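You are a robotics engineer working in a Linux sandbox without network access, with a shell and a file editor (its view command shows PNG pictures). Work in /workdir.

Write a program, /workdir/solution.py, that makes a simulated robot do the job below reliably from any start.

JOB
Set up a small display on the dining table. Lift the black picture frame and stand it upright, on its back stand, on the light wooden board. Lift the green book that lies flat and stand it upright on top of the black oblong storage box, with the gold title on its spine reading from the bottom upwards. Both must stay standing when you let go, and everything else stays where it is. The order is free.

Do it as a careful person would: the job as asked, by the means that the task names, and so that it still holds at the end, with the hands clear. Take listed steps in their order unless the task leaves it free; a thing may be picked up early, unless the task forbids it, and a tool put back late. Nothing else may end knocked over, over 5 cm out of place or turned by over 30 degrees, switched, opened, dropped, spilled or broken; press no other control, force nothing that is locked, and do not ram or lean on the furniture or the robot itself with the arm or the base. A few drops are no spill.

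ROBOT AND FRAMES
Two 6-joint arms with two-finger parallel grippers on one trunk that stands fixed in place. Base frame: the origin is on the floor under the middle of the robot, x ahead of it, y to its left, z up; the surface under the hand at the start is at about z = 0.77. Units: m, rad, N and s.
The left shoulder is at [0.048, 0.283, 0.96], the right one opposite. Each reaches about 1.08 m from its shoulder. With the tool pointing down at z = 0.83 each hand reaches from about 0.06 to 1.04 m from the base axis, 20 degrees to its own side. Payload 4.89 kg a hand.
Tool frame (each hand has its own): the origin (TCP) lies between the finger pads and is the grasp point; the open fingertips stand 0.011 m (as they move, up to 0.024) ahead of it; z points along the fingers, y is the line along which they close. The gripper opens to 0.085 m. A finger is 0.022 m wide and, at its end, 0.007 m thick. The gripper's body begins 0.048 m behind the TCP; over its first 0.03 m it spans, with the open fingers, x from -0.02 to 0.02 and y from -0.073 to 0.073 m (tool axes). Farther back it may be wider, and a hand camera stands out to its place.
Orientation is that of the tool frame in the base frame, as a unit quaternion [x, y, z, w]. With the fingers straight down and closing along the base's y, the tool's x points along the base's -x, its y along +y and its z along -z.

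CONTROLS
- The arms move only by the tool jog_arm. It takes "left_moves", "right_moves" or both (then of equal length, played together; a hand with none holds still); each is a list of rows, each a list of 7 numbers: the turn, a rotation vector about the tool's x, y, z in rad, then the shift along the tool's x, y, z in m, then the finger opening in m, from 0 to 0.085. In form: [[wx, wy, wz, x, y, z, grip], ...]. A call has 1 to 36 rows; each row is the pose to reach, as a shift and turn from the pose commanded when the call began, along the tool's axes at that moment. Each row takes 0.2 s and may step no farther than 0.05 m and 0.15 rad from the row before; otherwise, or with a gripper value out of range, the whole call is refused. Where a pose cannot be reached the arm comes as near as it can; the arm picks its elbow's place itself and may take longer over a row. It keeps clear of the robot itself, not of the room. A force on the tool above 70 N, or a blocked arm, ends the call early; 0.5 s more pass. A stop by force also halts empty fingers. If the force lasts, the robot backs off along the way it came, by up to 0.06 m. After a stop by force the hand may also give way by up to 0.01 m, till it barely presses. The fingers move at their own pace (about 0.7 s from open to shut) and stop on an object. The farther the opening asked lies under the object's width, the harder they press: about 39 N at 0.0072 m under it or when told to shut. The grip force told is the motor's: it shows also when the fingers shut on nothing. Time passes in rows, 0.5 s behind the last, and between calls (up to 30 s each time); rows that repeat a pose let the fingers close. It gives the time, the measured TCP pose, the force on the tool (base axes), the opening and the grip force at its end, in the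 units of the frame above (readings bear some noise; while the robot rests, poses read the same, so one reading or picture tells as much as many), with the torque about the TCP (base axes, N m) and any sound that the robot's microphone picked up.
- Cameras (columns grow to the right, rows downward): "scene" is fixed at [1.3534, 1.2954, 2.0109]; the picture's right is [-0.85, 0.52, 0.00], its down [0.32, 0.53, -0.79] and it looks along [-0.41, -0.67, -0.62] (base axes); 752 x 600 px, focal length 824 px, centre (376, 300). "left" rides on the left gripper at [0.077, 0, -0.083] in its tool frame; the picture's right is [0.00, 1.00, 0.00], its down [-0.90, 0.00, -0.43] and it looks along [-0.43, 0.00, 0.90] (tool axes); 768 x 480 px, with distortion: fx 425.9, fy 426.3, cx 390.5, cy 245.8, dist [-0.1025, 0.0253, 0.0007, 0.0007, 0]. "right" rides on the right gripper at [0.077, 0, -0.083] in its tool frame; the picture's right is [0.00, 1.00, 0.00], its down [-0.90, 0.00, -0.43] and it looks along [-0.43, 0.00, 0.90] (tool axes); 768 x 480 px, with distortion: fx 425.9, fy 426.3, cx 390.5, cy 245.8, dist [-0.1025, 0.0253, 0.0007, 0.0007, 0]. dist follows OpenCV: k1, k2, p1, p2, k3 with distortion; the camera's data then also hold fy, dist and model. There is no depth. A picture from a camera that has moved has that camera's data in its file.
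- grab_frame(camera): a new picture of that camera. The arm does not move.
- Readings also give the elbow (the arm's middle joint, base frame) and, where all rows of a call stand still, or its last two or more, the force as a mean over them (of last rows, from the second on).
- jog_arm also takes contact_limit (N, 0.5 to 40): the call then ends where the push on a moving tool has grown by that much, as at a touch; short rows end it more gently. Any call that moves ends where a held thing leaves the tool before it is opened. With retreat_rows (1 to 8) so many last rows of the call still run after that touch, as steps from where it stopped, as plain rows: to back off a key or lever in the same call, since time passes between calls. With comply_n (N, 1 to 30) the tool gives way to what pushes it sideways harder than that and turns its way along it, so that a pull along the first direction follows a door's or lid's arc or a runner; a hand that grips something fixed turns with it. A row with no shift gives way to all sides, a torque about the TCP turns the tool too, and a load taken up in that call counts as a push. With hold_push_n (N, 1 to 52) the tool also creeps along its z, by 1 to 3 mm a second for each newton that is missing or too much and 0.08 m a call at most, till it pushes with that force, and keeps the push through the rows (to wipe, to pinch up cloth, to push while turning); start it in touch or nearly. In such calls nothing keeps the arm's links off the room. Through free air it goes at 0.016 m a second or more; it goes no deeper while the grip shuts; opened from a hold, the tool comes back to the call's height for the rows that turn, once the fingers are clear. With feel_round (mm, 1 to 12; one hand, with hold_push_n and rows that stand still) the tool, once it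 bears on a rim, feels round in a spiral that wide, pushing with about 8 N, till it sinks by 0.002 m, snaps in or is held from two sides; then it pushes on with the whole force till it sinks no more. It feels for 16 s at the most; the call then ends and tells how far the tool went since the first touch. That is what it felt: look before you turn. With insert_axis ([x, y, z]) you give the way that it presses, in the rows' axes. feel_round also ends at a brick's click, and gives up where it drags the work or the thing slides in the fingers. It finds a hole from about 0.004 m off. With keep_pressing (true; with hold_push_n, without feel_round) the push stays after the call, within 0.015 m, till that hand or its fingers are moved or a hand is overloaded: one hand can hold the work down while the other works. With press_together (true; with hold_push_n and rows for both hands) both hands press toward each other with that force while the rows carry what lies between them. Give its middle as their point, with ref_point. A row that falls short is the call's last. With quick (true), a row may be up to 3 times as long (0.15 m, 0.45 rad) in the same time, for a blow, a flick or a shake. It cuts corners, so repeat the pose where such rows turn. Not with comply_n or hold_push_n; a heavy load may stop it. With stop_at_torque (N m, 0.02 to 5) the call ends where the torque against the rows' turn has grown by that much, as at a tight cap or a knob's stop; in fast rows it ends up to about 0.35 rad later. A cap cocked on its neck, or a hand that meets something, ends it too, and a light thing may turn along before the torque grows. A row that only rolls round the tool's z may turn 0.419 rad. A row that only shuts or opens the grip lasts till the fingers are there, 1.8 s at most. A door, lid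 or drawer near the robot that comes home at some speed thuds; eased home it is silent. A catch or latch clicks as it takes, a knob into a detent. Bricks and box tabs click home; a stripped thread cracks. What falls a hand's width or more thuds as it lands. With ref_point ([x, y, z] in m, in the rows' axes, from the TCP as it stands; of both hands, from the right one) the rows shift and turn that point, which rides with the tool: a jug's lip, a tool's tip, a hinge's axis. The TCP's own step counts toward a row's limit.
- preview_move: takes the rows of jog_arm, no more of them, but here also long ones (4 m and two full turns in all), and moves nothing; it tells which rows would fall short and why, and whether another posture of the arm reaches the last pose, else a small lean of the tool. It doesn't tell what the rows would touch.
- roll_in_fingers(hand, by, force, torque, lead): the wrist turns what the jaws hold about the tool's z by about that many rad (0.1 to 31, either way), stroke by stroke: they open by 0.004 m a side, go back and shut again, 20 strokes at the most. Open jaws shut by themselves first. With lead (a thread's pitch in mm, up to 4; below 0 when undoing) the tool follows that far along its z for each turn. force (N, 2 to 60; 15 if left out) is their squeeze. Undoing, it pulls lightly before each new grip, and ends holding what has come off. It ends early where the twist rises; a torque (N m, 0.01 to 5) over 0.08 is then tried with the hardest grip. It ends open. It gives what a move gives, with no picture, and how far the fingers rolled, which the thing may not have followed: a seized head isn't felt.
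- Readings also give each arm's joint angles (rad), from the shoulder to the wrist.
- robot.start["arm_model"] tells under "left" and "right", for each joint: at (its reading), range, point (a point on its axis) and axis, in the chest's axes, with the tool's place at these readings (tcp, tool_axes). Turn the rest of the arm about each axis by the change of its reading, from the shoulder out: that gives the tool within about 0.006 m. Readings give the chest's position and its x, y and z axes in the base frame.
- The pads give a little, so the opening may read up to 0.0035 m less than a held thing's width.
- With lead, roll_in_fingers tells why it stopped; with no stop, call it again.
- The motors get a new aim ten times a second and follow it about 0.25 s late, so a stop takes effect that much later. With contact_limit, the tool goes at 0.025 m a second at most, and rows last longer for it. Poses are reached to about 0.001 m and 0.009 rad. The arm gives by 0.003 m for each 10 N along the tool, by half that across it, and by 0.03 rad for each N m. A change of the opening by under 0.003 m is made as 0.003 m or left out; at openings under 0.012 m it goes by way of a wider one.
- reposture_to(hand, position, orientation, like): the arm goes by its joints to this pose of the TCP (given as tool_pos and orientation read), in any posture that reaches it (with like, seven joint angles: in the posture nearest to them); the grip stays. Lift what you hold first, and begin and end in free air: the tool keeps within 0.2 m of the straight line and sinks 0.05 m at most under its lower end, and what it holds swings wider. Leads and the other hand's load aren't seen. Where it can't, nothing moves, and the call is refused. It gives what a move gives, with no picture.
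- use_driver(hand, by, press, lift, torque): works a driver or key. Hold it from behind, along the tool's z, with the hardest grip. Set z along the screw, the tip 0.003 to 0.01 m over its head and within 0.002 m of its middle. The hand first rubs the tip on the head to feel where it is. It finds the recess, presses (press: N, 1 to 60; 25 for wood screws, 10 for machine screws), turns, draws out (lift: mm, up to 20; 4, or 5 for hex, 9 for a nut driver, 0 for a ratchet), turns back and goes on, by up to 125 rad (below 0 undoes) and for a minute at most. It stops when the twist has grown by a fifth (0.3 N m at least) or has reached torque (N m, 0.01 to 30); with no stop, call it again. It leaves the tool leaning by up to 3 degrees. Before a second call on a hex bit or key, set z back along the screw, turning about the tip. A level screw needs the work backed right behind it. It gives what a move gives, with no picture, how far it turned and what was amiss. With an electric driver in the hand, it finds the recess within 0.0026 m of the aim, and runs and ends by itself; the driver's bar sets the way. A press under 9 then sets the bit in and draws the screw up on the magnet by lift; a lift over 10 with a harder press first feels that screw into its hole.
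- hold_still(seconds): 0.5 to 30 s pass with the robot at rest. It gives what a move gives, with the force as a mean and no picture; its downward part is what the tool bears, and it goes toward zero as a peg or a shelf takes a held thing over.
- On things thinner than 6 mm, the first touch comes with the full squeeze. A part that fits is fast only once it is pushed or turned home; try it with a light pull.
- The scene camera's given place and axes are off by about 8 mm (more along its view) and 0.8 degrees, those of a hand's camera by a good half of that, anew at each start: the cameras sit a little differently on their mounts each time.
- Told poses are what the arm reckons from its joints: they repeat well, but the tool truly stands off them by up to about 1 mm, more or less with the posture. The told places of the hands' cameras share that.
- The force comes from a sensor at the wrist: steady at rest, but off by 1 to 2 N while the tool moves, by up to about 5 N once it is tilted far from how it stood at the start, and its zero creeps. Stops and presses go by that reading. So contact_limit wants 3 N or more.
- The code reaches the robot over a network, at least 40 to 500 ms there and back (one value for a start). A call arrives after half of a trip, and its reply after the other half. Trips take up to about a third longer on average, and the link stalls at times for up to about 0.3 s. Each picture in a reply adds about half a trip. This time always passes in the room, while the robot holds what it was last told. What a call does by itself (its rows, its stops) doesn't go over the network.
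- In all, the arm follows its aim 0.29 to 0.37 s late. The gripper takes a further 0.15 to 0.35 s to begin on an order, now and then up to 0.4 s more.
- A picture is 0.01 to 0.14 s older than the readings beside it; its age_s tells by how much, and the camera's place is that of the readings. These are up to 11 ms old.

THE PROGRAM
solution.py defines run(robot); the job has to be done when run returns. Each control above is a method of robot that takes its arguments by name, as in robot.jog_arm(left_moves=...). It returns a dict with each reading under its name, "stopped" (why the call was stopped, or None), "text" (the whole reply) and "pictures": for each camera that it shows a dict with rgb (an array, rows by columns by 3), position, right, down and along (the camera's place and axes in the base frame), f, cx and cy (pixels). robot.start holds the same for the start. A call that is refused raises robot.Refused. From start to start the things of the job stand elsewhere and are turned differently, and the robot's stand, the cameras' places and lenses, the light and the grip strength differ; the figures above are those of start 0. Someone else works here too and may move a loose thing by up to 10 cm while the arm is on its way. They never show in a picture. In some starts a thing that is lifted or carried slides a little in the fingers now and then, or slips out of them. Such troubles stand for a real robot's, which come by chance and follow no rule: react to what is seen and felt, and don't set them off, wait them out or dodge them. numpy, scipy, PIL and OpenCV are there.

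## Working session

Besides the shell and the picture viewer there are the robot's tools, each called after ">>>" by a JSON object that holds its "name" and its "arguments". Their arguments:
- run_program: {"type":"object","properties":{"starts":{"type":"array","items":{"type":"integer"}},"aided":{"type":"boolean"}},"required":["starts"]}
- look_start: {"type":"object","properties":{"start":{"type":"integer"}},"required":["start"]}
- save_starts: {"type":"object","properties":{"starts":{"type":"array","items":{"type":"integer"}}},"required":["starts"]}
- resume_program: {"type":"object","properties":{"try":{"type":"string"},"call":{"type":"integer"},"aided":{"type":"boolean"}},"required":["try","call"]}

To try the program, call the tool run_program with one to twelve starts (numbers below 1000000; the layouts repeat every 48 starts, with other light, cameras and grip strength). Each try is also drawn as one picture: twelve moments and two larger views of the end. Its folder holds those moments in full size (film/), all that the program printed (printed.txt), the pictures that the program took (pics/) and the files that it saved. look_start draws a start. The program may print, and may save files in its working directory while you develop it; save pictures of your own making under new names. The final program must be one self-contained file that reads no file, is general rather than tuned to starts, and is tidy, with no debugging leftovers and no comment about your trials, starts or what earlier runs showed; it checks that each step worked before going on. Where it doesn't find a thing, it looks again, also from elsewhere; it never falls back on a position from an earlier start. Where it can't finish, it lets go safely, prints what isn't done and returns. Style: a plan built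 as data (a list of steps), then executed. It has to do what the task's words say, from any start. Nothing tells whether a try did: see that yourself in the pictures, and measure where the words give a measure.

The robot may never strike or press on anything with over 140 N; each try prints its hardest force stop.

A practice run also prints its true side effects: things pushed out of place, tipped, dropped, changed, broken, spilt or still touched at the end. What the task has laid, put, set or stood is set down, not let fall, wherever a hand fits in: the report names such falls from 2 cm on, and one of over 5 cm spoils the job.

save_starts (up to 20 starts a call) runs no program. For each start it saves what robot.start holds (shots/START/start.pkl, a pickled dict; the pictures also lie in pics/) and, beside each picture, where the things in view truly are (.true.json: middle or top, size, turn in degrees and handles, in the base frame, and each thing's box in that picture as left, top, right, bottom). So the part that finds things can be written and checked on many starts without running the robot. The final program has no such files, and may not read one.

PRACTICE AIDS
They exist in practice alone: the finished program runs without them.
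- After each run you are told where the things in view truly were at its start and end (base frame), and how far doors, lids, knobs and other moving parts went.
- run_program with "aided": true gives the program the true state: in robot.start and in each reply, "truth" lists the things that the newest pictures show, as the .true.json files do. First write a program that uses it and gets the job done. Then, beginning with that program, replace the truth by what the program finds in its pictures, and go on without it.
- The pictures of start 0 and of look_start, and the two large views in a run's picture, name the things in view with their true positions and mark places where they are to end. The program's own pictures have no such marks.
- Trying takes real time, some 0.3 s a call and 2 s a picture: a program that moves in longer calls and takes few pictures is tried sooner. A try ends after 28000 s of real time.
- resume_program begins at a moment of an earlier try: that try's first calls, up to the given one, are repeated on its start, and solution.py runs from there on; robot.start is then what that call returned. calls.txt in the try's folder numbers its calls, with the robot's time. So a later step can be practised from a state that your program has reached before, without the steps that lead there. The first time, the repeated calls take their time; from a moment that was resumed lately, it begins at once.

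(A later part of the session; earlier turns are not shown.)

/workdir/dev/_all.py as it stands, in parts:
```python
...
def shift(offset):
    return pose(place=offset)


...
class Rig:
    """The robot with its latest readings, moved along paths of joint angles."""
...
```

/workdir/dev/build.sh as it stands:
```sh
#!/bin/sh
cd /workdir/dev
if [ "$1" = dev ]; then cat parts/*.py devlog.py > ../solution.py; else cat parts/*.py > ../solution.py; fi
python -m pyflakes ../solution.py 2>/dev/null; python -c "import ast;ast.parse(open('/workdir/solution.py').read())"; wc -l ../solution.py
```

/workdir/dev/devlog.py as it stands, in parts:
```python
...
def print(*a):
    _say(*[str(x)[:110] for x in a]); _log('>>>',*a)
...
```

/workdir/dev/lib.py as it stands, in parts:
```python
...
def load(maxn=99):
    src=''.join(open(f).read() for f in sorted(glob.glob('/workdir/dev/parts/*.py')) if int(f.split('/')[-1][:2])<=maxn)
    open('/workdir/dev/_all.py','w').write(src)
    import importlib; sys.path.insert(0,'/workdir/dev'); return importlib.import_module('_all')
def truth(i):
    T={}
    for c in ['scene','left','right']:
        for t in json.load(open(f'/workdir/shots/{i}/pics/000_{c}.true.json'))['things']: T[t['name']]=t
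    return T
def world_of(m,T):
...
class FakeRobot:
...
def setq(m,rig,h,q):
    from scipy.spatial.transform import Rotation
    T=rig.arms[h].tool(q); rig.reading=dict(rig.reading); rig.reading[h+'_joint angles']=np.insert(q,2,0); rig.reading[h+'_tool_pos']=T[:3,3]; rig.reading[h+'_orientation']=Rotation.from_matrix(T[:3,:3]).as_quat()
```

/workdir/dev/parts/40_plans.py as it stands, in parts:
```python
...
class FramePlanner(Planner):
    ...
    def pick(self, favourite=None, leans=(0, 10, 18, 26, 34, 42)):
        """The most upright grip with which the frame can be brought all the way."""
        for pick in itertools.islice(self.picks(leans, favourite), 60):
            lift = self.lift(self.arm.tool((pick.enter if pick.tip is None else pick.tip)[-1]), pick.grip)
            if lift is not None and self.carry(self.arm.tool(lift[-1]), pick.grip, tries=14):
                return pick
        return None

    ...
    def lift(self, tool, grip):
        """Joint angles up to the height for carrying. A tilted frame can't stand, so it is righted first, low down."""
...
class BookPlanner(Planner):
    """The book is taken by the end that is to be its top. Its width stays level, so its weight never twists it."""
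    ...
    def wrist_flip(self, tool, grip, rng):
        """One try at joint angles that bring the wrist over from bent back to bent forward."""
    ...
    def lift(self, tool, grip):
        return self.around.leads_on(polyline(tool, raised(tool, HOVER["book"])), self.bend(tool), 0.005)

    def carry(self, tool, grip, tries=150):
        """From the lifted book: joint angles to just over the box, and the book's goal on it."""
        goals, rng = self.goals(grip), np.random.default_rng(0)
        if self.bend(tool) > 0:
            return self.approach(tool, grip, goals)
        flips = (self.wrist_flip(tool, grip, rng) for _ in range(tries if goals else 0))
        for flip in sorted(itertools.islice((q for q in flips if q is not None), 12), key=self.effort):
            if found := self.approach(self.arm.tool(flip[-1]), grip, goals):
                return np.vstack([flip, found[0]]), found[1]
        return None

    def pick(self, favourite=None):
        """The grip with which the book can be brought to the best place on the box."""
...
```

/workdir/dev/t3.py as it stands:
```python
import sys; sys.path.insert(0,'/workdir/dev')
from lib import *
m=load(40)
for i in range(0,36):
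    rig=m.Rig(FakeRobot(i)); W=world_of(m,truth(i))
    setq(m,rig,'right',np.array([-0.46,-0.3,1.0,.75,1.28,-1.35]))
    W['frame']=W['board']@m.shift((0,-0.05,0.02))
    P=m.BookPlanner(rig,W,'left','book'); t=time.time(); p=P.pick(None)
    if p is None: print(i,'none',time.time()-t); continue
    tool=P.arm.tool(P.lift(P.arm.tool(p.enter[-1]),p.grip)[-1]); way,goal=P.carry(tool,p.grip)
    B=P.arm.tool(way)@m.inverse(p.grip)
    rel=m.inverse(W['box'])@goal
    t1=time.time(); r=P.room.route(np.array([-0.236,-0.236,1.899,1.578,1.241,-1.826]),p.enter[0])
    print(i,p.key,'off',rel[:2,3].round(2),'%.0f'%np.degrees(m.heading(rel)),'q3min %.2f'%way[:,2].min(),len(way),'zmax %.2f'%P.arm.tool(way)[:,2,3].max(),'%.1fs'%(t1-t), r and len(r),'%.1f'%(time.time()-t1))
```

```bash
cd /workdir/dev; cat > t8.py <<'EOF'
import sys; sys.path.insert(0,'/workdir/dev')
from lib import *
m=load(40)
A=[]
for i in (0,4,9,11,16,23,26,29,31):
    rig=m.Rig(FakeRobot(i)); W=world_of(m,truth(i))
    setq(m,rig,'right',np.array([-0.46,-0.3,1.0,.75,1.28,-1.35]))
    W['frame']=W['board']@m.shift((0,-0.05,0.02))
    P=m.BookPlanner(rig,W,'left','book'); p=P.pick(None)
    tool=P.arm.tool(P.lift(P.arm.tool(p.enter[-1]),p.grip)[-1]); rng=np.random.default_rng(1); n=0
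    for k in range(400):
        q=P.wrist_flip(tool,p.grip,rng)
        if q is not None:
            j=np.abs(q[:,4]).argmin(); c=q[np.abs(q[:,4])<0.46]; n+=1
            A.append([*q[j,:3],q[j,1]+q[j,2]-q[j,3],q[-1,1]+q[-1,2]-q[-1,3],P.arm.tool(q)[:,2,3].max(),np.ptp(c[:,5])])
    print(i,p.key,n)
A=np.array(A); print(np.percentile(A,[0,10,50,90,100],axis=0)); B=A[A[:,5]<1.2]; print(len(B),np.percentile(B,[0,10,50,90,100],axis=0))
EOF
export OMP_NUM_THREADS=1 OPENBLAS_NUM_THREADS=1; python t8.py
```

```text
0 (10, 1) 182
4 (-22, 1) 160
9 (0, -1) 169
11 (0, 1) 226
16 (0, 1) 241
23 (5, 1) 50
26 (-37, 1) 63
29 (5, 1) 230
31 (0, 1) 216
[[-0.447 -0.444  1.502  0.802  0.     1.06   0.   ]
 [-0.383 -0.38   1.548  0.885  0.051  1.161  0.009]
 [-0.091 -0.168  1.774  1.195  0.231  1.272  0.044]
 [ 0.19   0.101  2.181  1.509  0.455  1.417  0.118]
 [ 0.339  0.35   2.385  1.568  0.497  1.512  0.493]]
313 [[-0.389 -0.433  1.517  0.802  0.     1.06   0.   ]
 [-0.205 -0.35   1.673  1.022  0.044  1.099  0.006]
 [ 0.002 -0.14   2.117  1.294  0.243  1.161  0.03 ]
 [ 0.194  0.255  2.346  1.528  0.481  1.193  0.066]
 [ 0.322  0.35   2.385  1.568  0.494  1.199  0.195]]
```

```bash
cd /workdir/dev; sed -i 's/if q is not None), 12), key=self.effort)/if q is not None), 30), key=self.effort)/' parts/40_plans.py; export OMP_NUM_THREADS=1 OPENBLAS_NUM_THREADS=1; python t3.py | awk '{printf "%s:%s/%s ",$1,$(NF-3),$(NF-2)} END{print ""}'; ./build.sh dev
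```

```text
0:1.17/4.1s 1:1.17/5.4s 2:1.17/3.2s 3:1.17/5.3s 4:1.20/4.5s 5:1.25/7.1s 6:1.25/5.9s 7:1.24/6.1s 8:1.24/6.8s 9:1.28/4.0s 10:1.17/3.5s 11:1.17/3.2s 12:1.21/7.2s 13:1.17/6.1s 14:1.17/4.2s 15:1.21/13.4s 16:1.17/4.4s 17:1.24/7.3s 18:1.24/9.3s 19:1.20/4.6s 20:1.25/8.2s 21:1.18/5.6s 22:1.20/9.1s 23:1.25/7.4s 24:1.17/4.3s 25:1.24/5.6s 26:1.24/10.6s 27:1.20/8.2s 28:1.25/10.0s 29:1.17/5.1s 30:1.25/11.5s 31:1.17/5.8s 32:1.17/4.4s 33:1.24/7.9s 34:1.17/6.1s 35:1.25/9.6s 
1509 ../solution.py
```

>>> {"name": "run_program", "arguments": {"starts": [15,16,17,18,19,20,22,23,24,25,26,27], "aided": true}}

```text
start 15: the program ran to its end; ended at 243 s after 129 calls; force stops 0; side effects: none; picture: runs/011_start15/film.png
truly, at the start (base frame, m): standing picture middle [0.684, -0.196, 0.935], turned -93.0 degrees; board top [0.481, -0.275, 0.79], turned 90.0 degrees; book middle [0.52, 0.13, 0.933], turned -179.0 degrees; black storage box middle [0.892, 0.175, 0.832], turned 89.0 degrees; tea canister middle [0.52, 0.13, 0.837], turned 180.0 degrees; wooden board middle [0.481, -0.275, 0.78], turned 90.0 degrees
truly, at the end (base frame, m): standing picture middle [0.481, -0.276, 0.955], turned -90.0 degrees; board top [0.481, -0.275, 0.79], turned 90.0 degrees; book middle [0.873, 0.175, 0.995], turned -136.0 degrees; black storage box middle [0.892, 0.175, 0.832], turned 89.0 degrees
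frame: the frame has slid to the fingertips
MOVED frame lift frame [  0.   0. -24.]
frame (0, 1, 0) slid 15 t 80
book (-15, -1) slid 0 t 223
Done: the frame upright on the board.
Done: the book upright on the box.

start 16: the program ran to its end; ended at 218 s after 140 calls; force stops 0; side effects: none; picture: runs/011_start16/film.png
truly, at the start (base frame, m): standing picture middle [1.086, -0.209, 0.935], turned -6.0 degrees; board top [0.555, -0.363, 0.79], turned 51.0 degrees; book middle [0.52, 0.18, 0.933], turned -179.0 degrees; black storage box middle [0.799, 0.321, 0.832], turned 113.0 degrees; tea canister middle [0.52, 0.18, 0.837], turned 180.0 degrees; wooden board middle [0.555, -0.363, 0.78], turned 51.0 degrees
truly, at the end (base frame, m): standing picture middle [0.557, -0.361, 0.955], turned 51.0 degrees; board top [0.555, -0.363, 0.79], turned 51.0 degrees; book middle [0.798, 0.319, 0.995], turned 114.0 degrees; black storage box middle [0.799, 0.321, 0.832], turned 113.0 degrees
MOVED frame draw_nearer frame [-181.   19.    0.]
frame: the frame has slid to the fingertips
MOVED frame lift frame [  0.   1. -22.]
frame (10, 1, 0) slid 6 t 117
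book (0, 1) slid -0 t 203
Done: the frame upright on the board.
Done: the book upright on the box.

start 17: the program ran to its end; ended at 924 s after 282 calls; force stops 0; side effects: standing frame tipped; picture: runs/011_start17/film.png
truly, at the start (base frame, m): standing picture middle [1.075, -0.388, 0.935], turned -135.0 degrees; board top [0.501, -0.096, 0.79], turned -48.0 degrees; book middle [0.57, 0.18, 0.933], turned -179.0 degrees; black storage box middle [0.879, 0.294, 0.832], turned 154.0 degrees; tea canister middle [0.57, 0.18, 0.837], turned -180.0 degrees
truly, at the end (base frame, m): standing picture middle [0.88, -0.19, 0.831], turned -141.0 degrees; board top [0.501, -0.096, 0.79], turned -48.0 degrees; book middle [0.879, 0.294, 0.995], turned 78.0 degrees; black storage box middle [0.879, 0.294, 0.832], turned 154.0 degrees
7.  156.]
WRONG frame watch frame [  95. -177.  156.]
WRONG frame watch frame [  95. -177.  156.]
frame: the frame isn't to be seen
WRONG frame watch frame [  95. -177.  156.]
WRONG frame watch frame [  95. -177.  156.]
WRONG frame watch frame [  95. -177.  156.]
frame: the frame isn't to be seen
WRONG frame watch frame [  95. -177.  156.]
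WRONG frame watch frame [  95. -177.  156.]
WRONG frame watch frame [  95. -177.  156.]
frame: the frame isn't to be seen
WRONG book watch frame [  95. -177.  156.]
WRONG book read_title frame [  95. -177.  156.]
WRONG book reach_for frame [  95. -177.  156.]
WRONG book reach_for frame [  95. -177.  156.]
WRONG book grasp frame [  95. -177.  156.]
WRONG book lift frame [  95. -177.  156.]
book: the left hand stopped: the arm left its way
MOVED book carry book [  4.  -5. -45.]
WRONG book carry frame [  95. -177.  156.]
WRONG book watch frame [  95. -177.  156.]
WRONG book read_title frame [  95. -177.  156.]
WRONG book reach_for frame [  95. -177.  156.]
WRONG book reach_for frame [  95. -177.  156.]
WRONG book grasp frame [  95. -177.  156.]
WRONG book lift frame [  95. -177.  156.]
WRONG book carry frame [  95. -177.  156.]
WRONG book carry frame [  95. -177.  156.]
WRONG book carry frame [  95. -177.  156.]
WRONG book set_down frame [  95. -177.  156.]
book (10, 1) slid 10 t 595
WRONG book let_go frame [  95. -177.  156.]
WRONG book inspect frame [  95. -177.  156.]
WRONG frame watch frame [  95. -177.  156.]
WRONG frame watch frame [  95. -177.  156.]
WRONG frame watch frame [  95. -177.  156.]
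frame: the frame isn't to be seen
WRONG frame watch frame [  95. -177.  156.]
WRONG frame watch frame [  95. -177.  156.]
WRONG frame watch frame [  95. -177.  156.]
frame: the frame isn't to be seen
WRONG frame watch frame [  95. -177.  156.]
WRONG frame watch frame [  95. -177.  156.]
WRONG frame watch frame [  95. -177.  156.]
frame: the frame isn't to be seen
WRONG frame watch frame [  95. -177.  156.]
WRONG frame watch frame [  95. -177.  156.]
WRONG frame watch frame [  95. -177.  156.]
frame: the frame isn't to be seen
WRONG frame watch frame [  95. -177.  156.]
WRONG frame watch frame [  95. -177.  156.]
WRONG frame watch frame [  95. -177.  156.]
frame: the frame isn't to be seen
WRONG frame watch frame [  95. -177.  156.]
WRONG frame watch frame [  95. -177.  156.]
WRONG frame watch frame [  95. -177.  156.]
frame: the frame isn't to be seen
NOT done: the frame upright on the board.
Done: the book upright on the box.

start 18: the program ran to its end; ended at 175 s after 101 calls; force stops 0; side effects: none; picture: runs/011_start18/film.png
truly, at the start (base frame, m): standing picture middle [1.057, -0.3, 0.935], turned -166.0 degrees; board top [0.545, -0.117, 0.79], turned -141.0 degrees; book middle [0.52, 0.18, 0.933], turned -179.0 degrees; black storage box middle [0.835, 0.328, 0.832], turned -174.0 degrees; tea canister middle [0.52, 0.18, 0.837], turned -180.0 degrees
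truly, at the end (base frame, m): standing picture middle [0.546, -0.118, 0.955], turned -141.0 degrees; board top [0.545, -0.117, 0.79], turned -141.0 degrees; book middle [0.837, 0.329, 0.995], turned 96.0 degrees; black storage box middle [0.835, 0.328, 0.832], turned -174.0 degrees
frame (-37, 1, 0) slid -2 t 58
book (0, 1) slid -4 t 159
Done: the frame upright on the board.
Done: the book upright on the box.

start 19: the program ran to its end; ended at 170 s after 93 calls; force stops 0; side effects: none; picture: runs/011_start19/film.png
truly, at the start (base frame, m): standing picture middle [0.845, -0.14, 0.935], turned -116.0 degrees; board top [0.52, -0.277, 0.79], turned -121.0 degrees; book middle [0.52, 0.18, 0.933], turned -179.0 degrees; black storage box middle [0.789, 0.211, 0.832], turned -154.0 degrees; tea canister middle [0.52, 0.18, 0.837], turned 180.0 degrees; wooden board middle [0.52, -0.277, 0.78], turned -121.0 degrees
truly, at the end (base frame, m): standing picture middle [0.521, -0.276, 0.955], turned -121.0 degrees; board top [0.52, -0.277, 0.79], turned -121.0 degrees; book middle [0.79, 0.212, 0.995], turned 117.0 degrees; black storage box middle [0.789, 0.211, 0.832], turned -154.0 degrees
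frame (0, 1, 0) slid 0 t 54
book (0, 1) slid -2 t 151
Done: the frame upright on the board.
Done: the book upright on the box.

start 20: the program ran to its end; ended at 156 s after 101 calls; force stops 0; side effects: none; picture: runs/011_start20/film.png
truly, at the start (base frame, m): standing picture middle [0.885, -0.344, 0.935], turned -87.0 degrees; board top [0.46, -0.083, 0.79], turned 163.0 degrees; book middle [0.57, 0.18, 0.933], turned -179.0 degrees; black storage box middle [0.912, 0.253, 0.832], turned -72.0 degrees; tea canister middle [0.57, 0.18, 0.837], turned 180.0 degrees; wooden board middle [0.46, -0.083, 0.78], turned 163.0 degrees
truly, at the end (base frame, m): standing picture middle [0.461, -0.083, 0.955], turned -16.0 degrees; board top [0.46, -0.083, 0.79], turned 163.0 degrees; book middle [0.911, 0.252, 0.995], turned -133.0 degrees; black storage box middle [0.912, 0.253, 0.832], turned -72.0 degrees
frame (0, 1, 0) slid 8 t 52
book (-22, 1) slid 13 t 138
Done: the frame upright on the board.
Done: the book upright on the box.

start 22: the program ran to its end; ended at 1857 s after 550 calls; force stops 0; side effects: black canister tipped; standing frame tipped; black canister was pushed out of place; black canister/cap was pushed out of place; black canister/cap came off; standing frame was dropped, not set down; picture: runs/011_start22/film.png
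truly, at the start (base frame, m): standing picture middle [0.913, -0.298, 0.935], turned 32.0 degrees; board top [0.501, -0.094, 0.79], turned -24.0 degrees; book middle [0.52, 0.18, 0.933], turned -179.0 degrees; black storage box middle [0.926, 0.195, 0.832], turned 42.0 degrees; tea canister middle [0.52, 0.18, 0.837], turned 180.0 degrees; wooden board middle [0.501, -0.094, 0.78], turned -24.0 degrees
truly, at the end (base frame, m): standing picture middle [0.941, -0.442, 0.831], turned 33.0 degrees; board top [0.501, -0.094, 0.79], turned -24.0 degrees; book middle [0.624, 0.166, 0.797], turned 117.0 degrees; black storage box middle [0.932, 0.195, 0.832], turned 42.0 degrees; tea canister middle [0.456, 0.14, 0.818], turned -80.0 degrees; wooden board middle [0.501, -0.094, 0.78], turned -24.0 degrees
le book [ 10.  -4. -14.]
WRONG book read_title frame [-169.  198.  154.]
WRONG book read_title book [  5.  -4. -14.]
WRONG book read_title frame [-169.  198.  154.]
WRONG book read_title book [  5.  -4. -14.]
WRONG book read_title frame [-169.  198.  154.]
WRONG book read_title book [  5.  -5. -14.]
WRONG book read_title frame [-169.  198.  154.]
book: no grip on the book is within reach
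WRONG book watch book [ 11.  -4. -14.]
WRONG book watch frame [-169.  198.  154.]
WRONG book read_title book [ 11.  -4. -14.]
WRONG book read_title frame [-169.  198.  154.]
WRONG book read_title book [ 11.  -4. -14.]
WRONG book read_title frame [-169.  198.  154.]
WRONG book read_title book [ 11.  -4. -14.]
WRONG book read_title frame [-169.  198.  154.]
WRONG book read_title book [  5.  -5. -14.]
WRONG book read_title frame [-169.  198.  154.]
WRONG book read_title book [  5.  -5. -14.]
WRONG book read_title frame [-169.  198.  154.]
WRONG book read_title book [  5.  -5. -14.]
WRONG book read_title frame [-169.  198.  154.]
book: no grip on the book is within reach
WRONG book watch book [ 11.  -4. -14.]
WRONG book watch frame [-169.  198.  154.]
WRONG book read_title book [ 11.  -4. -14.]
WRONG book read_title frame [-169.  198.  154.]
WRONG book read_title book [ 11.  -4. -14.]
WRONG book read_title frame [-169.  198.  154.]
WRONG book read_title book [ 11.  -4. -14.]
WRONG book read_title frame [-169.  198.  154.]
WRONG book read_title book [ 11.  -4. -14.]
WRONG book read_title frame [-169.  198.  154.]
WRONG book read_title book [ 11.  -4. -14.]
WRONG book read_title frame [-169.  198.  154.]
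WRONG book read_title book [ 11.  -4. -14.]
WRONG book read_title frame [-169.  198.  154.]
book: no grip on the book is within reach
WRONG book watch book [ 11.  -4. -14.]
WRONG book watch frame [-169.  198.  154.]
WRONG book read_title book [ 11.  -4. -14.]
WRONG book read_title frame [-169.  198.  154.]
WRONG book read_title book [ 11.  -4. -14.]
WRONG book read_title frame [-169.  198.  154.]
WRONG book read_title book [ 11.  -4. -14.]
WRONG book read_title frame [-169.  198.  154.]
WRONG book read_title book [ 11.  -4. -14.]
WRONG book read_title frame [-169.  198.  154.]
WRONG book read_title book [ 11.  -4. -14.]
WRONG book read_title frame [-169.  198.  154.]
WRONG book read_title book [ 11.  -4. -14.]
WRONG book read_title frame [-169.  198.  154.]
book: no grip on the book is within reach
NOT done: the frame upright on the board.
NOT done: the book upright on the box.

start 23: the program ran to its end; ended at 177 s after 102 calls; force stops 0; side effects: none; picture: runs/011_start23/film.png
truly, at the start (base frame, m): standing picture middle [0.749, -0.362, 0.935], turned -75.0 degrees; board top [0.406, -0.072, 0.79], turned -60.0 degrees; book middle [0.47, 0.23, 0.933], turned -179.0 degrees; black storage box middle [0.85, 0.377, 0.832], turned 101.0 degrees; tea canister middle [0.47, 0.23, 0.837], turned 180.0 degrees
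truly, at the end (base frame, m): standing picture middle [0.409, -0.073, 0.955], turned -59.0 degrees; board top [0.406, -0.072, 0.79], turned -60.0 degrees; book middle [0.85, 0.377, 0.995], turned 101.0 degrees; black storage box middle [0.85, 0.377, 0.832], turned 101.0 degrees
frame (0, 1, 0) slid 2 t 53
book (5, 1) slid -0 t 160
Done: the frame upright on the board.
Done: the book upright on the box.

start 24: the program ran to its end; ended at 211 s after 103 calls; force stops 0; side effects: none; picture: runs/011_start24/film.png
truly, at the start (base frame, m): standing picture middle [1.047, -0.061, 0.935], turned -80.0 degrees; board top [0.575, -0.337, 0.79], turned 99.0 degrees; book middle [0.52, 0.23, 0.933], turned -179.0 degrees; black storage box middle [0.856, 0.31, 0.832], turned -47.0 degrees; tea canister middle [0.52, 0.23, 0.837], turned 180.0 degrees; wooden board middle [0.575, -0.337, 0.78], turned 99.0 degrees
truly, at the end (base frame, m): standing picture middle [0.574, -0.338, 0.955], turned -82.0 degrees; board top [0.575, -0.337, 0.79], turned 99.0 degrees; book middle [0.855, 0.31, 0.995], turned 43.0 degrees; black storage box middle [0.856, 0.31, 0.832], turned -47.0 degrees
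frame (-10, 1, 34) slid 11 t 56
WRONG book carry board [561. 932.  -0.]
book (5, 1) slid 10 t 182
Done: the frame upright on the board.
Done: the book upright on the box.

start 25: the program ran to its end; ended at 178 s after 101 calls; force stops 0; side effects: none; picture: runs/011_start25/film.png
truly, at the start (base frame, m): standing picture middle [0.765, -0.471, 0.935], turned -161.0 degrees; board top [0.484, -0.173, 0.79], turned 44.0 degrees; book middle [0.47, 0.13, 0.933], turned -179.0 degrees; black storage box middle [0.851, 0.234, 0.832], turned 16.0 degrees; tea canister middle [0.47, 0.13, 0.837], turned 180.0 degrees; wooden board middle [0.484, -0.173, 0.78], turned 44.0 degrees
truly, at the end (base frame, m): standing picture middle [0.484, -0.175, 0.955], turned -136.0 degrees; board top [0.484, -0.173, 0.79], turned 44.0 degrees; book middle [0.849, 0.235, 0.995], turned -164.0 degrees; black storage box middle [0.851, 0.234, 0.832], turned 16.0 degrees
frame (0, 1, 0) slid -2 t 54
book (-5, 1) slid 1 t 158
Done: the frame upright on the board.
Done: the book upright on the box.

start 26: the program ran to its end; ended at 208 s after 109 calls; force stops 0; side effects: none; picture: runs/011_start26/film.png
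truly, at the start (base frame, m): standing picture middle [0.773, -0.429, 0.935], turned -151.0 degrees; board top [0.521, -0.086, 0.79], turned 76.0 degrees; book middle [0.57, 0.18, 0.933], turned -179.0 degrees; black storage box middle [0.966, 0.295, 0.832], turned -54.0 degrees; tea canister middle [0.57, 0.18, 0.837], turned 180.0 degrees; wooden board middle [0.521, -0.086, 0.78], turned 76.0 degrees
truly, at the end (base frame, m): standing picture middle [0.523, -0.088, 0.955], turned -104.0 degrees; board top [0.521, -0.086, 0.79], turned 76.0 degrees; book middle [0.966, 0.297, 0.995], turned -144.0 degrees; black storage box middle [0.966, 0.295, 0.832], turned -54.0 degrees
frame (0, 1, 0) slid 6 t 51
book (-37, 1) slid -2 t 188
Done: the frame upright on the board.
Done: the book upright on the box.

start 27: the program ran to its end; ended at 163 s after 105 calls; force stops 0; side effects: none; picture: runs/011_start27/film.png
truly, at the start (base frame, m): standing picture middle [0.929, -0.136, 0.935], turned -12.0 degrees; board top [0.444, -0.237, 0.79], turned -90.0 degrees; book middle [0.52, 0.23, 0.933], turned -179.0 degrees; black storage box middle [0.886, 0.316, 0.832], turned -14.0 degrees; tea canister middle [0.52, 0.23, 0.837], turned 180.0 degrees; wooden board middle [0.444, -0.237, 0.78], turned -90.0 degrees
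truly, at the end (base frame, m): standing picture middle [0.446, -0.236, 0.955], turned -91.0 degrees; board top [0.444, -0.237, 0.79], turned -90.0 degrees; book middle [0.887, 0.316, 0.995], turned 46.0 degrees; black storage box middle [0.886, 0.316, 0.832], turned -14.0 degrees
frame (22, 1, 0) slid 1 t 50
book (10, 1) slid -4 t 148
Done: the frame upright on the board.
Done: the book upright on the box.
```

```bash
cd /workdir; sed -n '1,/>>>/p' runs/011_start17/log.txt | cut -c1-230 | tail -22; echo; sed -n '/book lift/,/book watch/p' runs/011_start17/log.txt | cut -c1-200 | grep -v look | head -14; echo; echo START22; sed -n '1,/>>>/p' runs/011_start22/log.txt | cut -c1-230 | tail -22; echo; awk '/^book watch/{f=1} f' runs/011_start22/log.txt | cut -c1-200 | sed 's/frame(UNSEEN).*box/ box/' | head -60
```

```text
    jog right 13  6.2 p [ 0.386 -0.369  1.432] q [-0.36 -0.26  1.01  0.88  1.45 -0.7 ] F [0.9, -0.4, -0.7] w 0.0853  
    jog left 13  9.7 p [0.359 0.338 1.456] q [-0.57 -0.32  0.97  0.68  1.16 -1.51] F [0.7, -0.3, 0.4] w 0.0853  
  look 9.7 cpu 1.6  book[-1 -6  0] frame[ 2 -6  0] box(UNSEEN)[1 0 0] board[ 1 -7  0]
frame draw_nearer
frame reach_for
    jog right 20  17.8 p [ 0.906 -0.399  1.266] q [-0.24  0.68  0.53  1.63  1.2   1.52] F [1.5, -0.1, -1.1] w 0.0853  
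  look 17.8 cpu 3.3  book[-2  0  0] frame[ 0 -2  0] box[0 2 0] board[-1 -4  0]
    jog right 8  24.9 p [ 1.013 -0.372  1.148] q [-0.2   0.95  0.42  1.88  1.13  2.2 ] F [1.9, -0.8, -1.6] w 0.0853  
  look 24.9 cpu 1.9  book[-3  0  0] frame[-1 -1  0] box[-1  2  1] board[-1 -3  0]
  pick (-37, 1, 10) 0.04200000000000001
frame grasp
    jog right 10 {'contact_limit': 6} 32.3 p [ 1.038 -0.355  1.079] q [-0.18  1.04  0.41  1.97  1.14  2.23] F [1.3, -0.4, -1.6] w 0.0853  
  look 32.3 cpu 2.3  book[-3  0  0] frame[ 0 -1  0] box[-1  2  0] board[-1 -3  0]
    jog right 6  39.0 p [ 1.038 -0.355  1.079] q [-0.18  1.04  0.41  1.97  1.14  2.23] F [1.3, -0.5, -1.5] w 0.042  
    jog right 5  40.9 p [ 1.019 -0.335  1.079] q [-0.17  0.99  0.5   1.95  1.1   2.26] F [1.9, -0.7, -1.9] w 0.0423  
    jog right 8  44.4 p [ 1.019 -0.335  1.079] q [-0.17  0.99  0.5   1.95  1.1   2.26] F [2.4, -0.6, -1.9] w 0.022  
frame lift
    jog right 11  47.6 p [ 0.998 -0.358  1.128] q [-0.21  0.96  0.4   1.75  1.04  2.24] F [2.0, -0.7, -8.9] w 0.022  
  look 47.6 cpu 1.4  book[-3  1  0] frame[0 0 0] box[-2  0  0] board[-1 -3  0] grip [0.001 0.    0.31 ]
frame carry
    jog right 12  52.2 p [ 0.937 -0.333  1.131] q [-0.2   0.72  0.84  1.96  1.04  2.26] F [1.9, -0.4, -1.6] w 0.0 stopped in row 7 (right hand): the held thing left the tool; the comma 
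>>> frame: the frame slipped from the fingers

book lift
    jog left 7  376.4 p [0.489 0.18  0.978] q [ 0.57  0.15  2.3   0.88 -2.32 -1.58] F [-1.1, 0.9, -4.9] w 0.0261  
book carry
    jog left 26  392.0 p [0.67  0.083 1.169] q [-0.04  0.3   1.56  0.4  -0.36 -1.47] F [1.5, -0.4, -4.0] w 0.0261  
    jog left 24  394.2 p [0.589 0.07  1.159] q [-0.05  0.22  1.68  0.78 -0.01 -1.12] F [2.0, -0.3, -4.0] w 0.0261  
>>> book: the left hand stopped: the arm left its way
    jog left 31 {'contact_limit': 12} 414.9 p [0.489 0.176 0.979] q [ 0.58  0.15  2.29  0.88 -2.32 -1.57] F [-1.0, 1.4, -4.7] w 0.0261  
    jog left 34 {'contact_limit': 9} 418.9 p [0.489 0.176 0.932] q [ 0.58  0.28  2.34  1.06 -2.32 -1.58] F [-0.2, 1.0, -1.0] w 0.0261 stopped in row 16 (left hand): the force on the tool changed by as
    jog left 10  423.6 p [0.489 0.176 0.932] q [ 0.58  0.27  2.33  1.03 -2.32 -1.58] F [-1.3, 1.2, 0.7] w 0.0853  
    jog left 10  426.5 p [0.403 0.161 0.982] q [ 0.8   0.09  2.36  0.87 -2.54 -1.58] F [-1.0, 1.2, 0.0] w 0.0853  
book watch
book lift
    jog left 7  523.1 p [0.493 0.176 0.977] q [ 0.57  0.16  2.29  0.88 -2.3  -1.57] F [-0.7, 1.4, -5.1] w 0.0261  
book carry

START22
  look 0.0 cpu 4.6  book[0.52  0.177 0.933] frame[ 0.914 -0.302  0.935] box[0.929 0.19  0.832] board[ 0.502 -0.096  0.78 ]
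frame watch
    jog right 12  7.8 p [ 0.381 -0.366  1.428] q [-0.33 -0.25  1.    0.85  1.48 -0.73] F [0.3, 0.1, -0.5] w 0.0853  
    jog left 14  11.4 p [0.357 0.336 1.452] q [-0.54 -0.31  0.97  0.67  1.19 -1.52] F [-0.1, 0.3, 2.2] w 0.0853  
  look 11.4 cpu 0.9  book[ 0 -3  0] frame[ 0 -5  0] box[ 2 -6  0] board[ 1 -4  0]
frame draw_nearer
frame reach_for
    jog right 14  16.6 p [ 0.801 -0.385  1.278] q [-0.18  0.59  0.49  1.26  1.43 -0.68] F [-0.3, 0.1, 0.0] w 0.0853  
  look 16.6 cpu 1.1  book[-1 -1  0] frame[ 0 -3  0] box[ 2 -4  0] board[ 1 -3  0]
    jog right 7  20.5 p [ 0.924 -0.352  1.147] q [-0.12  0.91  0.3   1.42  1.41 -0.65] F [-0.8, 0.3, 0.4] w 0.0853  
  look 20.5 cpu 1.0  book[-1 -1  0] frame[ 0 -4  0] box[ 2 -4  0] board[ 1 -3  0]
  pick (15, 1, 0) None
frame grasp
    jog right 10 {'contact_limit': 6} 25.9 p [ 0.94  -0.345  1.079] q [-0.11  0.9   0.5   1.61  1.41 -0.65] F [-0.3, -0.1, 0.2] w 0.0853  
  look 25.9 cpu 1.1  book[-1 -1  0] frame[ 0 -4  0] box[ 2 -4  0] board[ 1 -3  0]
    jog right 8  31.1 p [ 0.94  -0.345  1.079] q [-0.11  0.9   0.5   1.61  1.41 -0.65] F [-0.5, 0.3, 0.2] w 0.0221  
frame lift
    jog right 11  34.1 p [ 0.921 -0.346  1.129] q [-0.11  0.87  0.43  1.5   1.42 -0.65] F [-0.3, 0.0, -7.0] w 0.0221  
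  look 34.1 cpu 1.1  book[ 0 -1  0] frame[ 0 -3  2] box[ 2 -4  0] board[ 1 -3  0] grip [-0.008  0.001  0.315]
frame carry
    jog right 12  38.7 p [ 0.79  -0.29   1.135] q [-0.06  0.44  1.13  1.78  1.42 -0.59] F [-0.3, -0.1, 0.1] w 0.0068 stopped in row 12 (right hand): the held thing left the tool; the comm 
>>> frame: the frame slipped from the fingers

book watch
    jog left 10  261.6 p [0.378 0.378 1.43 ] q [-0.41 -0.27  1.01  0.84  1.44 -0.91] F [0.3, 0.3, 0.4] w 0.0853  
    jog right 10  264.4 p [ 0.361 -0.319  1.449] q [-0.43 -0.31  1.    0.75  1.22 -1.36] F [-0.2, -0.4, 0.3] w 0.0853  
  look 264.4 cpu 5.9  book[-1 -2  0]  box[ 0 -3  0] board[ 0 -2  0]
book read_title
    jog left 12  274.0 p [0.522 0.35  1.101] q [-0.32 -0.11  1.79  1.57  1.25 -1.91] F [0.0, 0.3, 2.1] w 0.0853  
  look 274.0 cpu 7.0  book[-1 -1  0]  box[ 1 -3  1] board[ 0 -2  0]
book reach_for
    jog left 26  289.5 p [0.403 0.036 1.002] q [ 0.35  0.01  2.54  1.18 -1.1  -1.62] F [0.5, 5.5, 8.9] w 0.0853  
  look 289.5 cpu 7.7  book[ 1 -1  0]  box[ 1 -2  0] board[ 1 -1  0]
    jog left 9  302.3 p [0.394 0.187 0.933] q [ 0.44 -0.01  2.7   1.12 -1.84 -1.57] F [-0.1, 4.0, 7.0] w 0.0853  
  look 302.3 cpu 5.2  book[ 1 -1  0]  box[ 1 -3  1] board[ 1 -1  0]
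  pick (-10, 1) None
book grasp
    jog left 8 {'contact_limit': 6} 312.2 p [0.442 0.179 0.933] q [ 0.37  0.07  2.6   1.1  -1.76 -1.57] F [-0.5, 5.0, 7.4] w 0.0853  
  look 312.2 cpu 6.1  book[ 1 -1  0]  box[ 2 -3  1] board[ 1 -1  0]
    jog left 8  322.6 p [0.442 0.179 0.933] q [ 0.37  0.07  2.61  1.1  -1.76 -1.57] F [-0.4, 4.9, 7.3] w 0.0258  
book lift
    jog left 7  324.8 p [0.442 0.179 0.978] q [ 0.37 -0.1   2.56  0.88 -1.76 -1.57] F [0.7, 5.4, 1.4] w 0.0258  
  look 324.8 cpu 6.9  book[ 2 -1  0]  box[ 2 -3  1] board[ 1 -1  0] grip [0.001 0.001 0.18 ]
book carry
    jog left 28  340.8 p [0.67  0.084 1.169] q [-0.04  0.3   1.56  0.39 -0.36 -1.48] F [0.4, 3.8, 3.9] w 0.0258  
    jog left 25  343.3 p [0.588 0.069 1.16 ] q [-0.05  0.2   1.73  0.98 -0.01 -0.94] F [1.1, 3.6, 4.1] w 0.0258  
>>> book: the left hand stopped: the arm left its way
    jog left 34 {'contact_limit': 12} 365.7 p [0.639 0.152 1.095] q [ 0.02  0.08  2.    0.5  -1.05 -1.57] F [0.1, 4.9, 2.6] w 0.0258  
    jog left 15 {'contact_limit': 12} 375.8 p [0.443 0.179 0.978] q [ 0.37 -0.1   2.56  0.88 -1.77 -1.57] F [1.1, 6.2, 1.0] w 0.0258  
    jog left 34 {'contact_limit': 9} 379.4 p [0.443 0.179 0.933] q [ 0.37  0.09  2.61  1.14 -1.77 -1.57] F [0.3, 5.1, 4.2] w 0.0258 stopped in row 15 (left hand): the force on the tool changed by as m
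    jog left 10  383.1 p [0.443 0.179 0.932] q [ 0.37  0.07  2.6   1.1  -1.77 -1.56] F [-0.1, 5.1, 6.8] w 0.0847  
    jog left 9  385.6 p [0.387 0.189 0.983] q [ 0.44 -0.25  2.64  0.82 -1.85 -1.56] F [0.4, 4.4, 6.1] w 0.0847  
  look 385.6 cpu 6.1  book[ 1 -1  0]MOVED[  6.  -4. -45.]  box[ 1 -3  0] board[ 1 -2  0]
book watch
    jog left 34  400.7 p [0.378 0.378 1.431] q [-0.41 -0.27  1.01  0.84  1.44 -0.91] F [-0.5, 0.4, -0.4] w 0.0847  
  look 400.7 cpu 6.0  book[0 0 0]  box[ 2 -3  0] board[ 1 -2  0]
book read_title
    jog left 12  410.4 p [0.529 0.348 1.099] q [-0.3  -0.09  1.77  1.57  1.25 -1.9 ] F [-0.3, 0.0, 2.4] w 0.0847  
  look 410.4 cpu 6.5  book[ 0 -1  0]  box[ 2 -3  1] board[ 1 -2  0]
book reach_for
    jog left 27  425.3 p [0.406 0.038 0.996] q [ 0.33  0.03  2.54  1.18 -1.08 -1.62] F [0.4, 4.9, 10.4] w 0.0847  
  look 425.3 cpu 7.6  book[1 0 0]  box[ 1 -3  1] board[ 1 -1  0]
    jog left 9  437.9 p [0.4   0.185 0.933] q [ 0.41 -0.01  2.69  1.1  -1.8  -1.57] F [0.7, 4.1, 6.5] w 0.0847  
  look 437.9 cpu 7.9  book[1 0 0]  box[ 2 -3  1] board[ 1 -2  0]
  pick (-10, 1) None
book grasp
    jog left 8 {'contact_limit': 6} 451.7 p [0.448 0.176 0.933] q [ 0.37  0.09  2.59  1.11 -1.76 -1.57] F [0.3, 5.1, 7.1] w 0.0847  
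  look 451.7 cpu 9.9  book[1 0 0]  box[ 2 -3  1] board[ 1 -2  0]
    jog left 8  465.6 p [0.447 0.176 0.933] q [ 0.37  0.09  2.59  1.11 -1.76 -1.57] F [-0.4, 5.5, 6.7] w 0.0258  
book lift
    jog left 7  467.8 p [0.448 0.177 0.978] q [ 0.37 -0.08  2.55  0.9  -1.76 -1.57] F [0.6, 5.3, 1.7] w 0.0258  
  look 467.8 cpu 8.5  book[ 2 -1  0]  box[ 2 -3  0] board[ 1 -2  0] grip [0.001 0.    0.184]
book carry
    jog left 28  485.3 p [0.672 0.084 1.168] q [-0.04  0.3   1.56  0.4  -0.36 -1.47] F [1.2, 4.1, 4.9] w 0.0258  
    jog left 25  491.3 p [0.599 0.123 1.075] q [-0.04  0.3   1.55  1.42  0.71 -0.41] F [0.2, 1.7, 0.3] w 0.0258  
  look 491.3 cpu 7.2  book[ 1 -1  1]  box[ 2 -2  1] board[ 2 -1  0] grip [-0.003  0.001  0.191]
    jog left 22  504.4 p [0.734 0.169 1.123] q [ 0.12  0.76  0.52  1.    1.43 -0.55] F [0.0, -0.6, -5.6] w 0.0258  
  look 504.4 cpu 6.7  book[ 1 -1  1]  box[ 2 -1  0] board[ 1 -1  0] grip [-0.004  0.001  0.19 ]
    jog left 27  517.7 p [0.873 0.223 1.124] q [ 0.12  0.92  0.3   1.33  1.71 -2.3 ] F [0.6, 0.2, -5.6] w 0.0258  
  look 517.7 cpu 7.6  book[ 3  1 -4]  box[ 2 -2  0] board[ 2 -1  0] grip [-0.002 -0.     0.195]
book set_down
    jog left 3 {'contact_limit': 9} 527.3 p [0.873 0.223 1.124] q [ 0.12  0.92  0.3   1.32  1.71 -2.3 ] F [0.5, 0.3, -5.8] w 0.0258  
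  look 527.3 cpu 7.6  book[ 5  2 -2]  box[ 2 -2  0] board[ 2 -1  0] grip [-0.002 -0.001  0.193]
```

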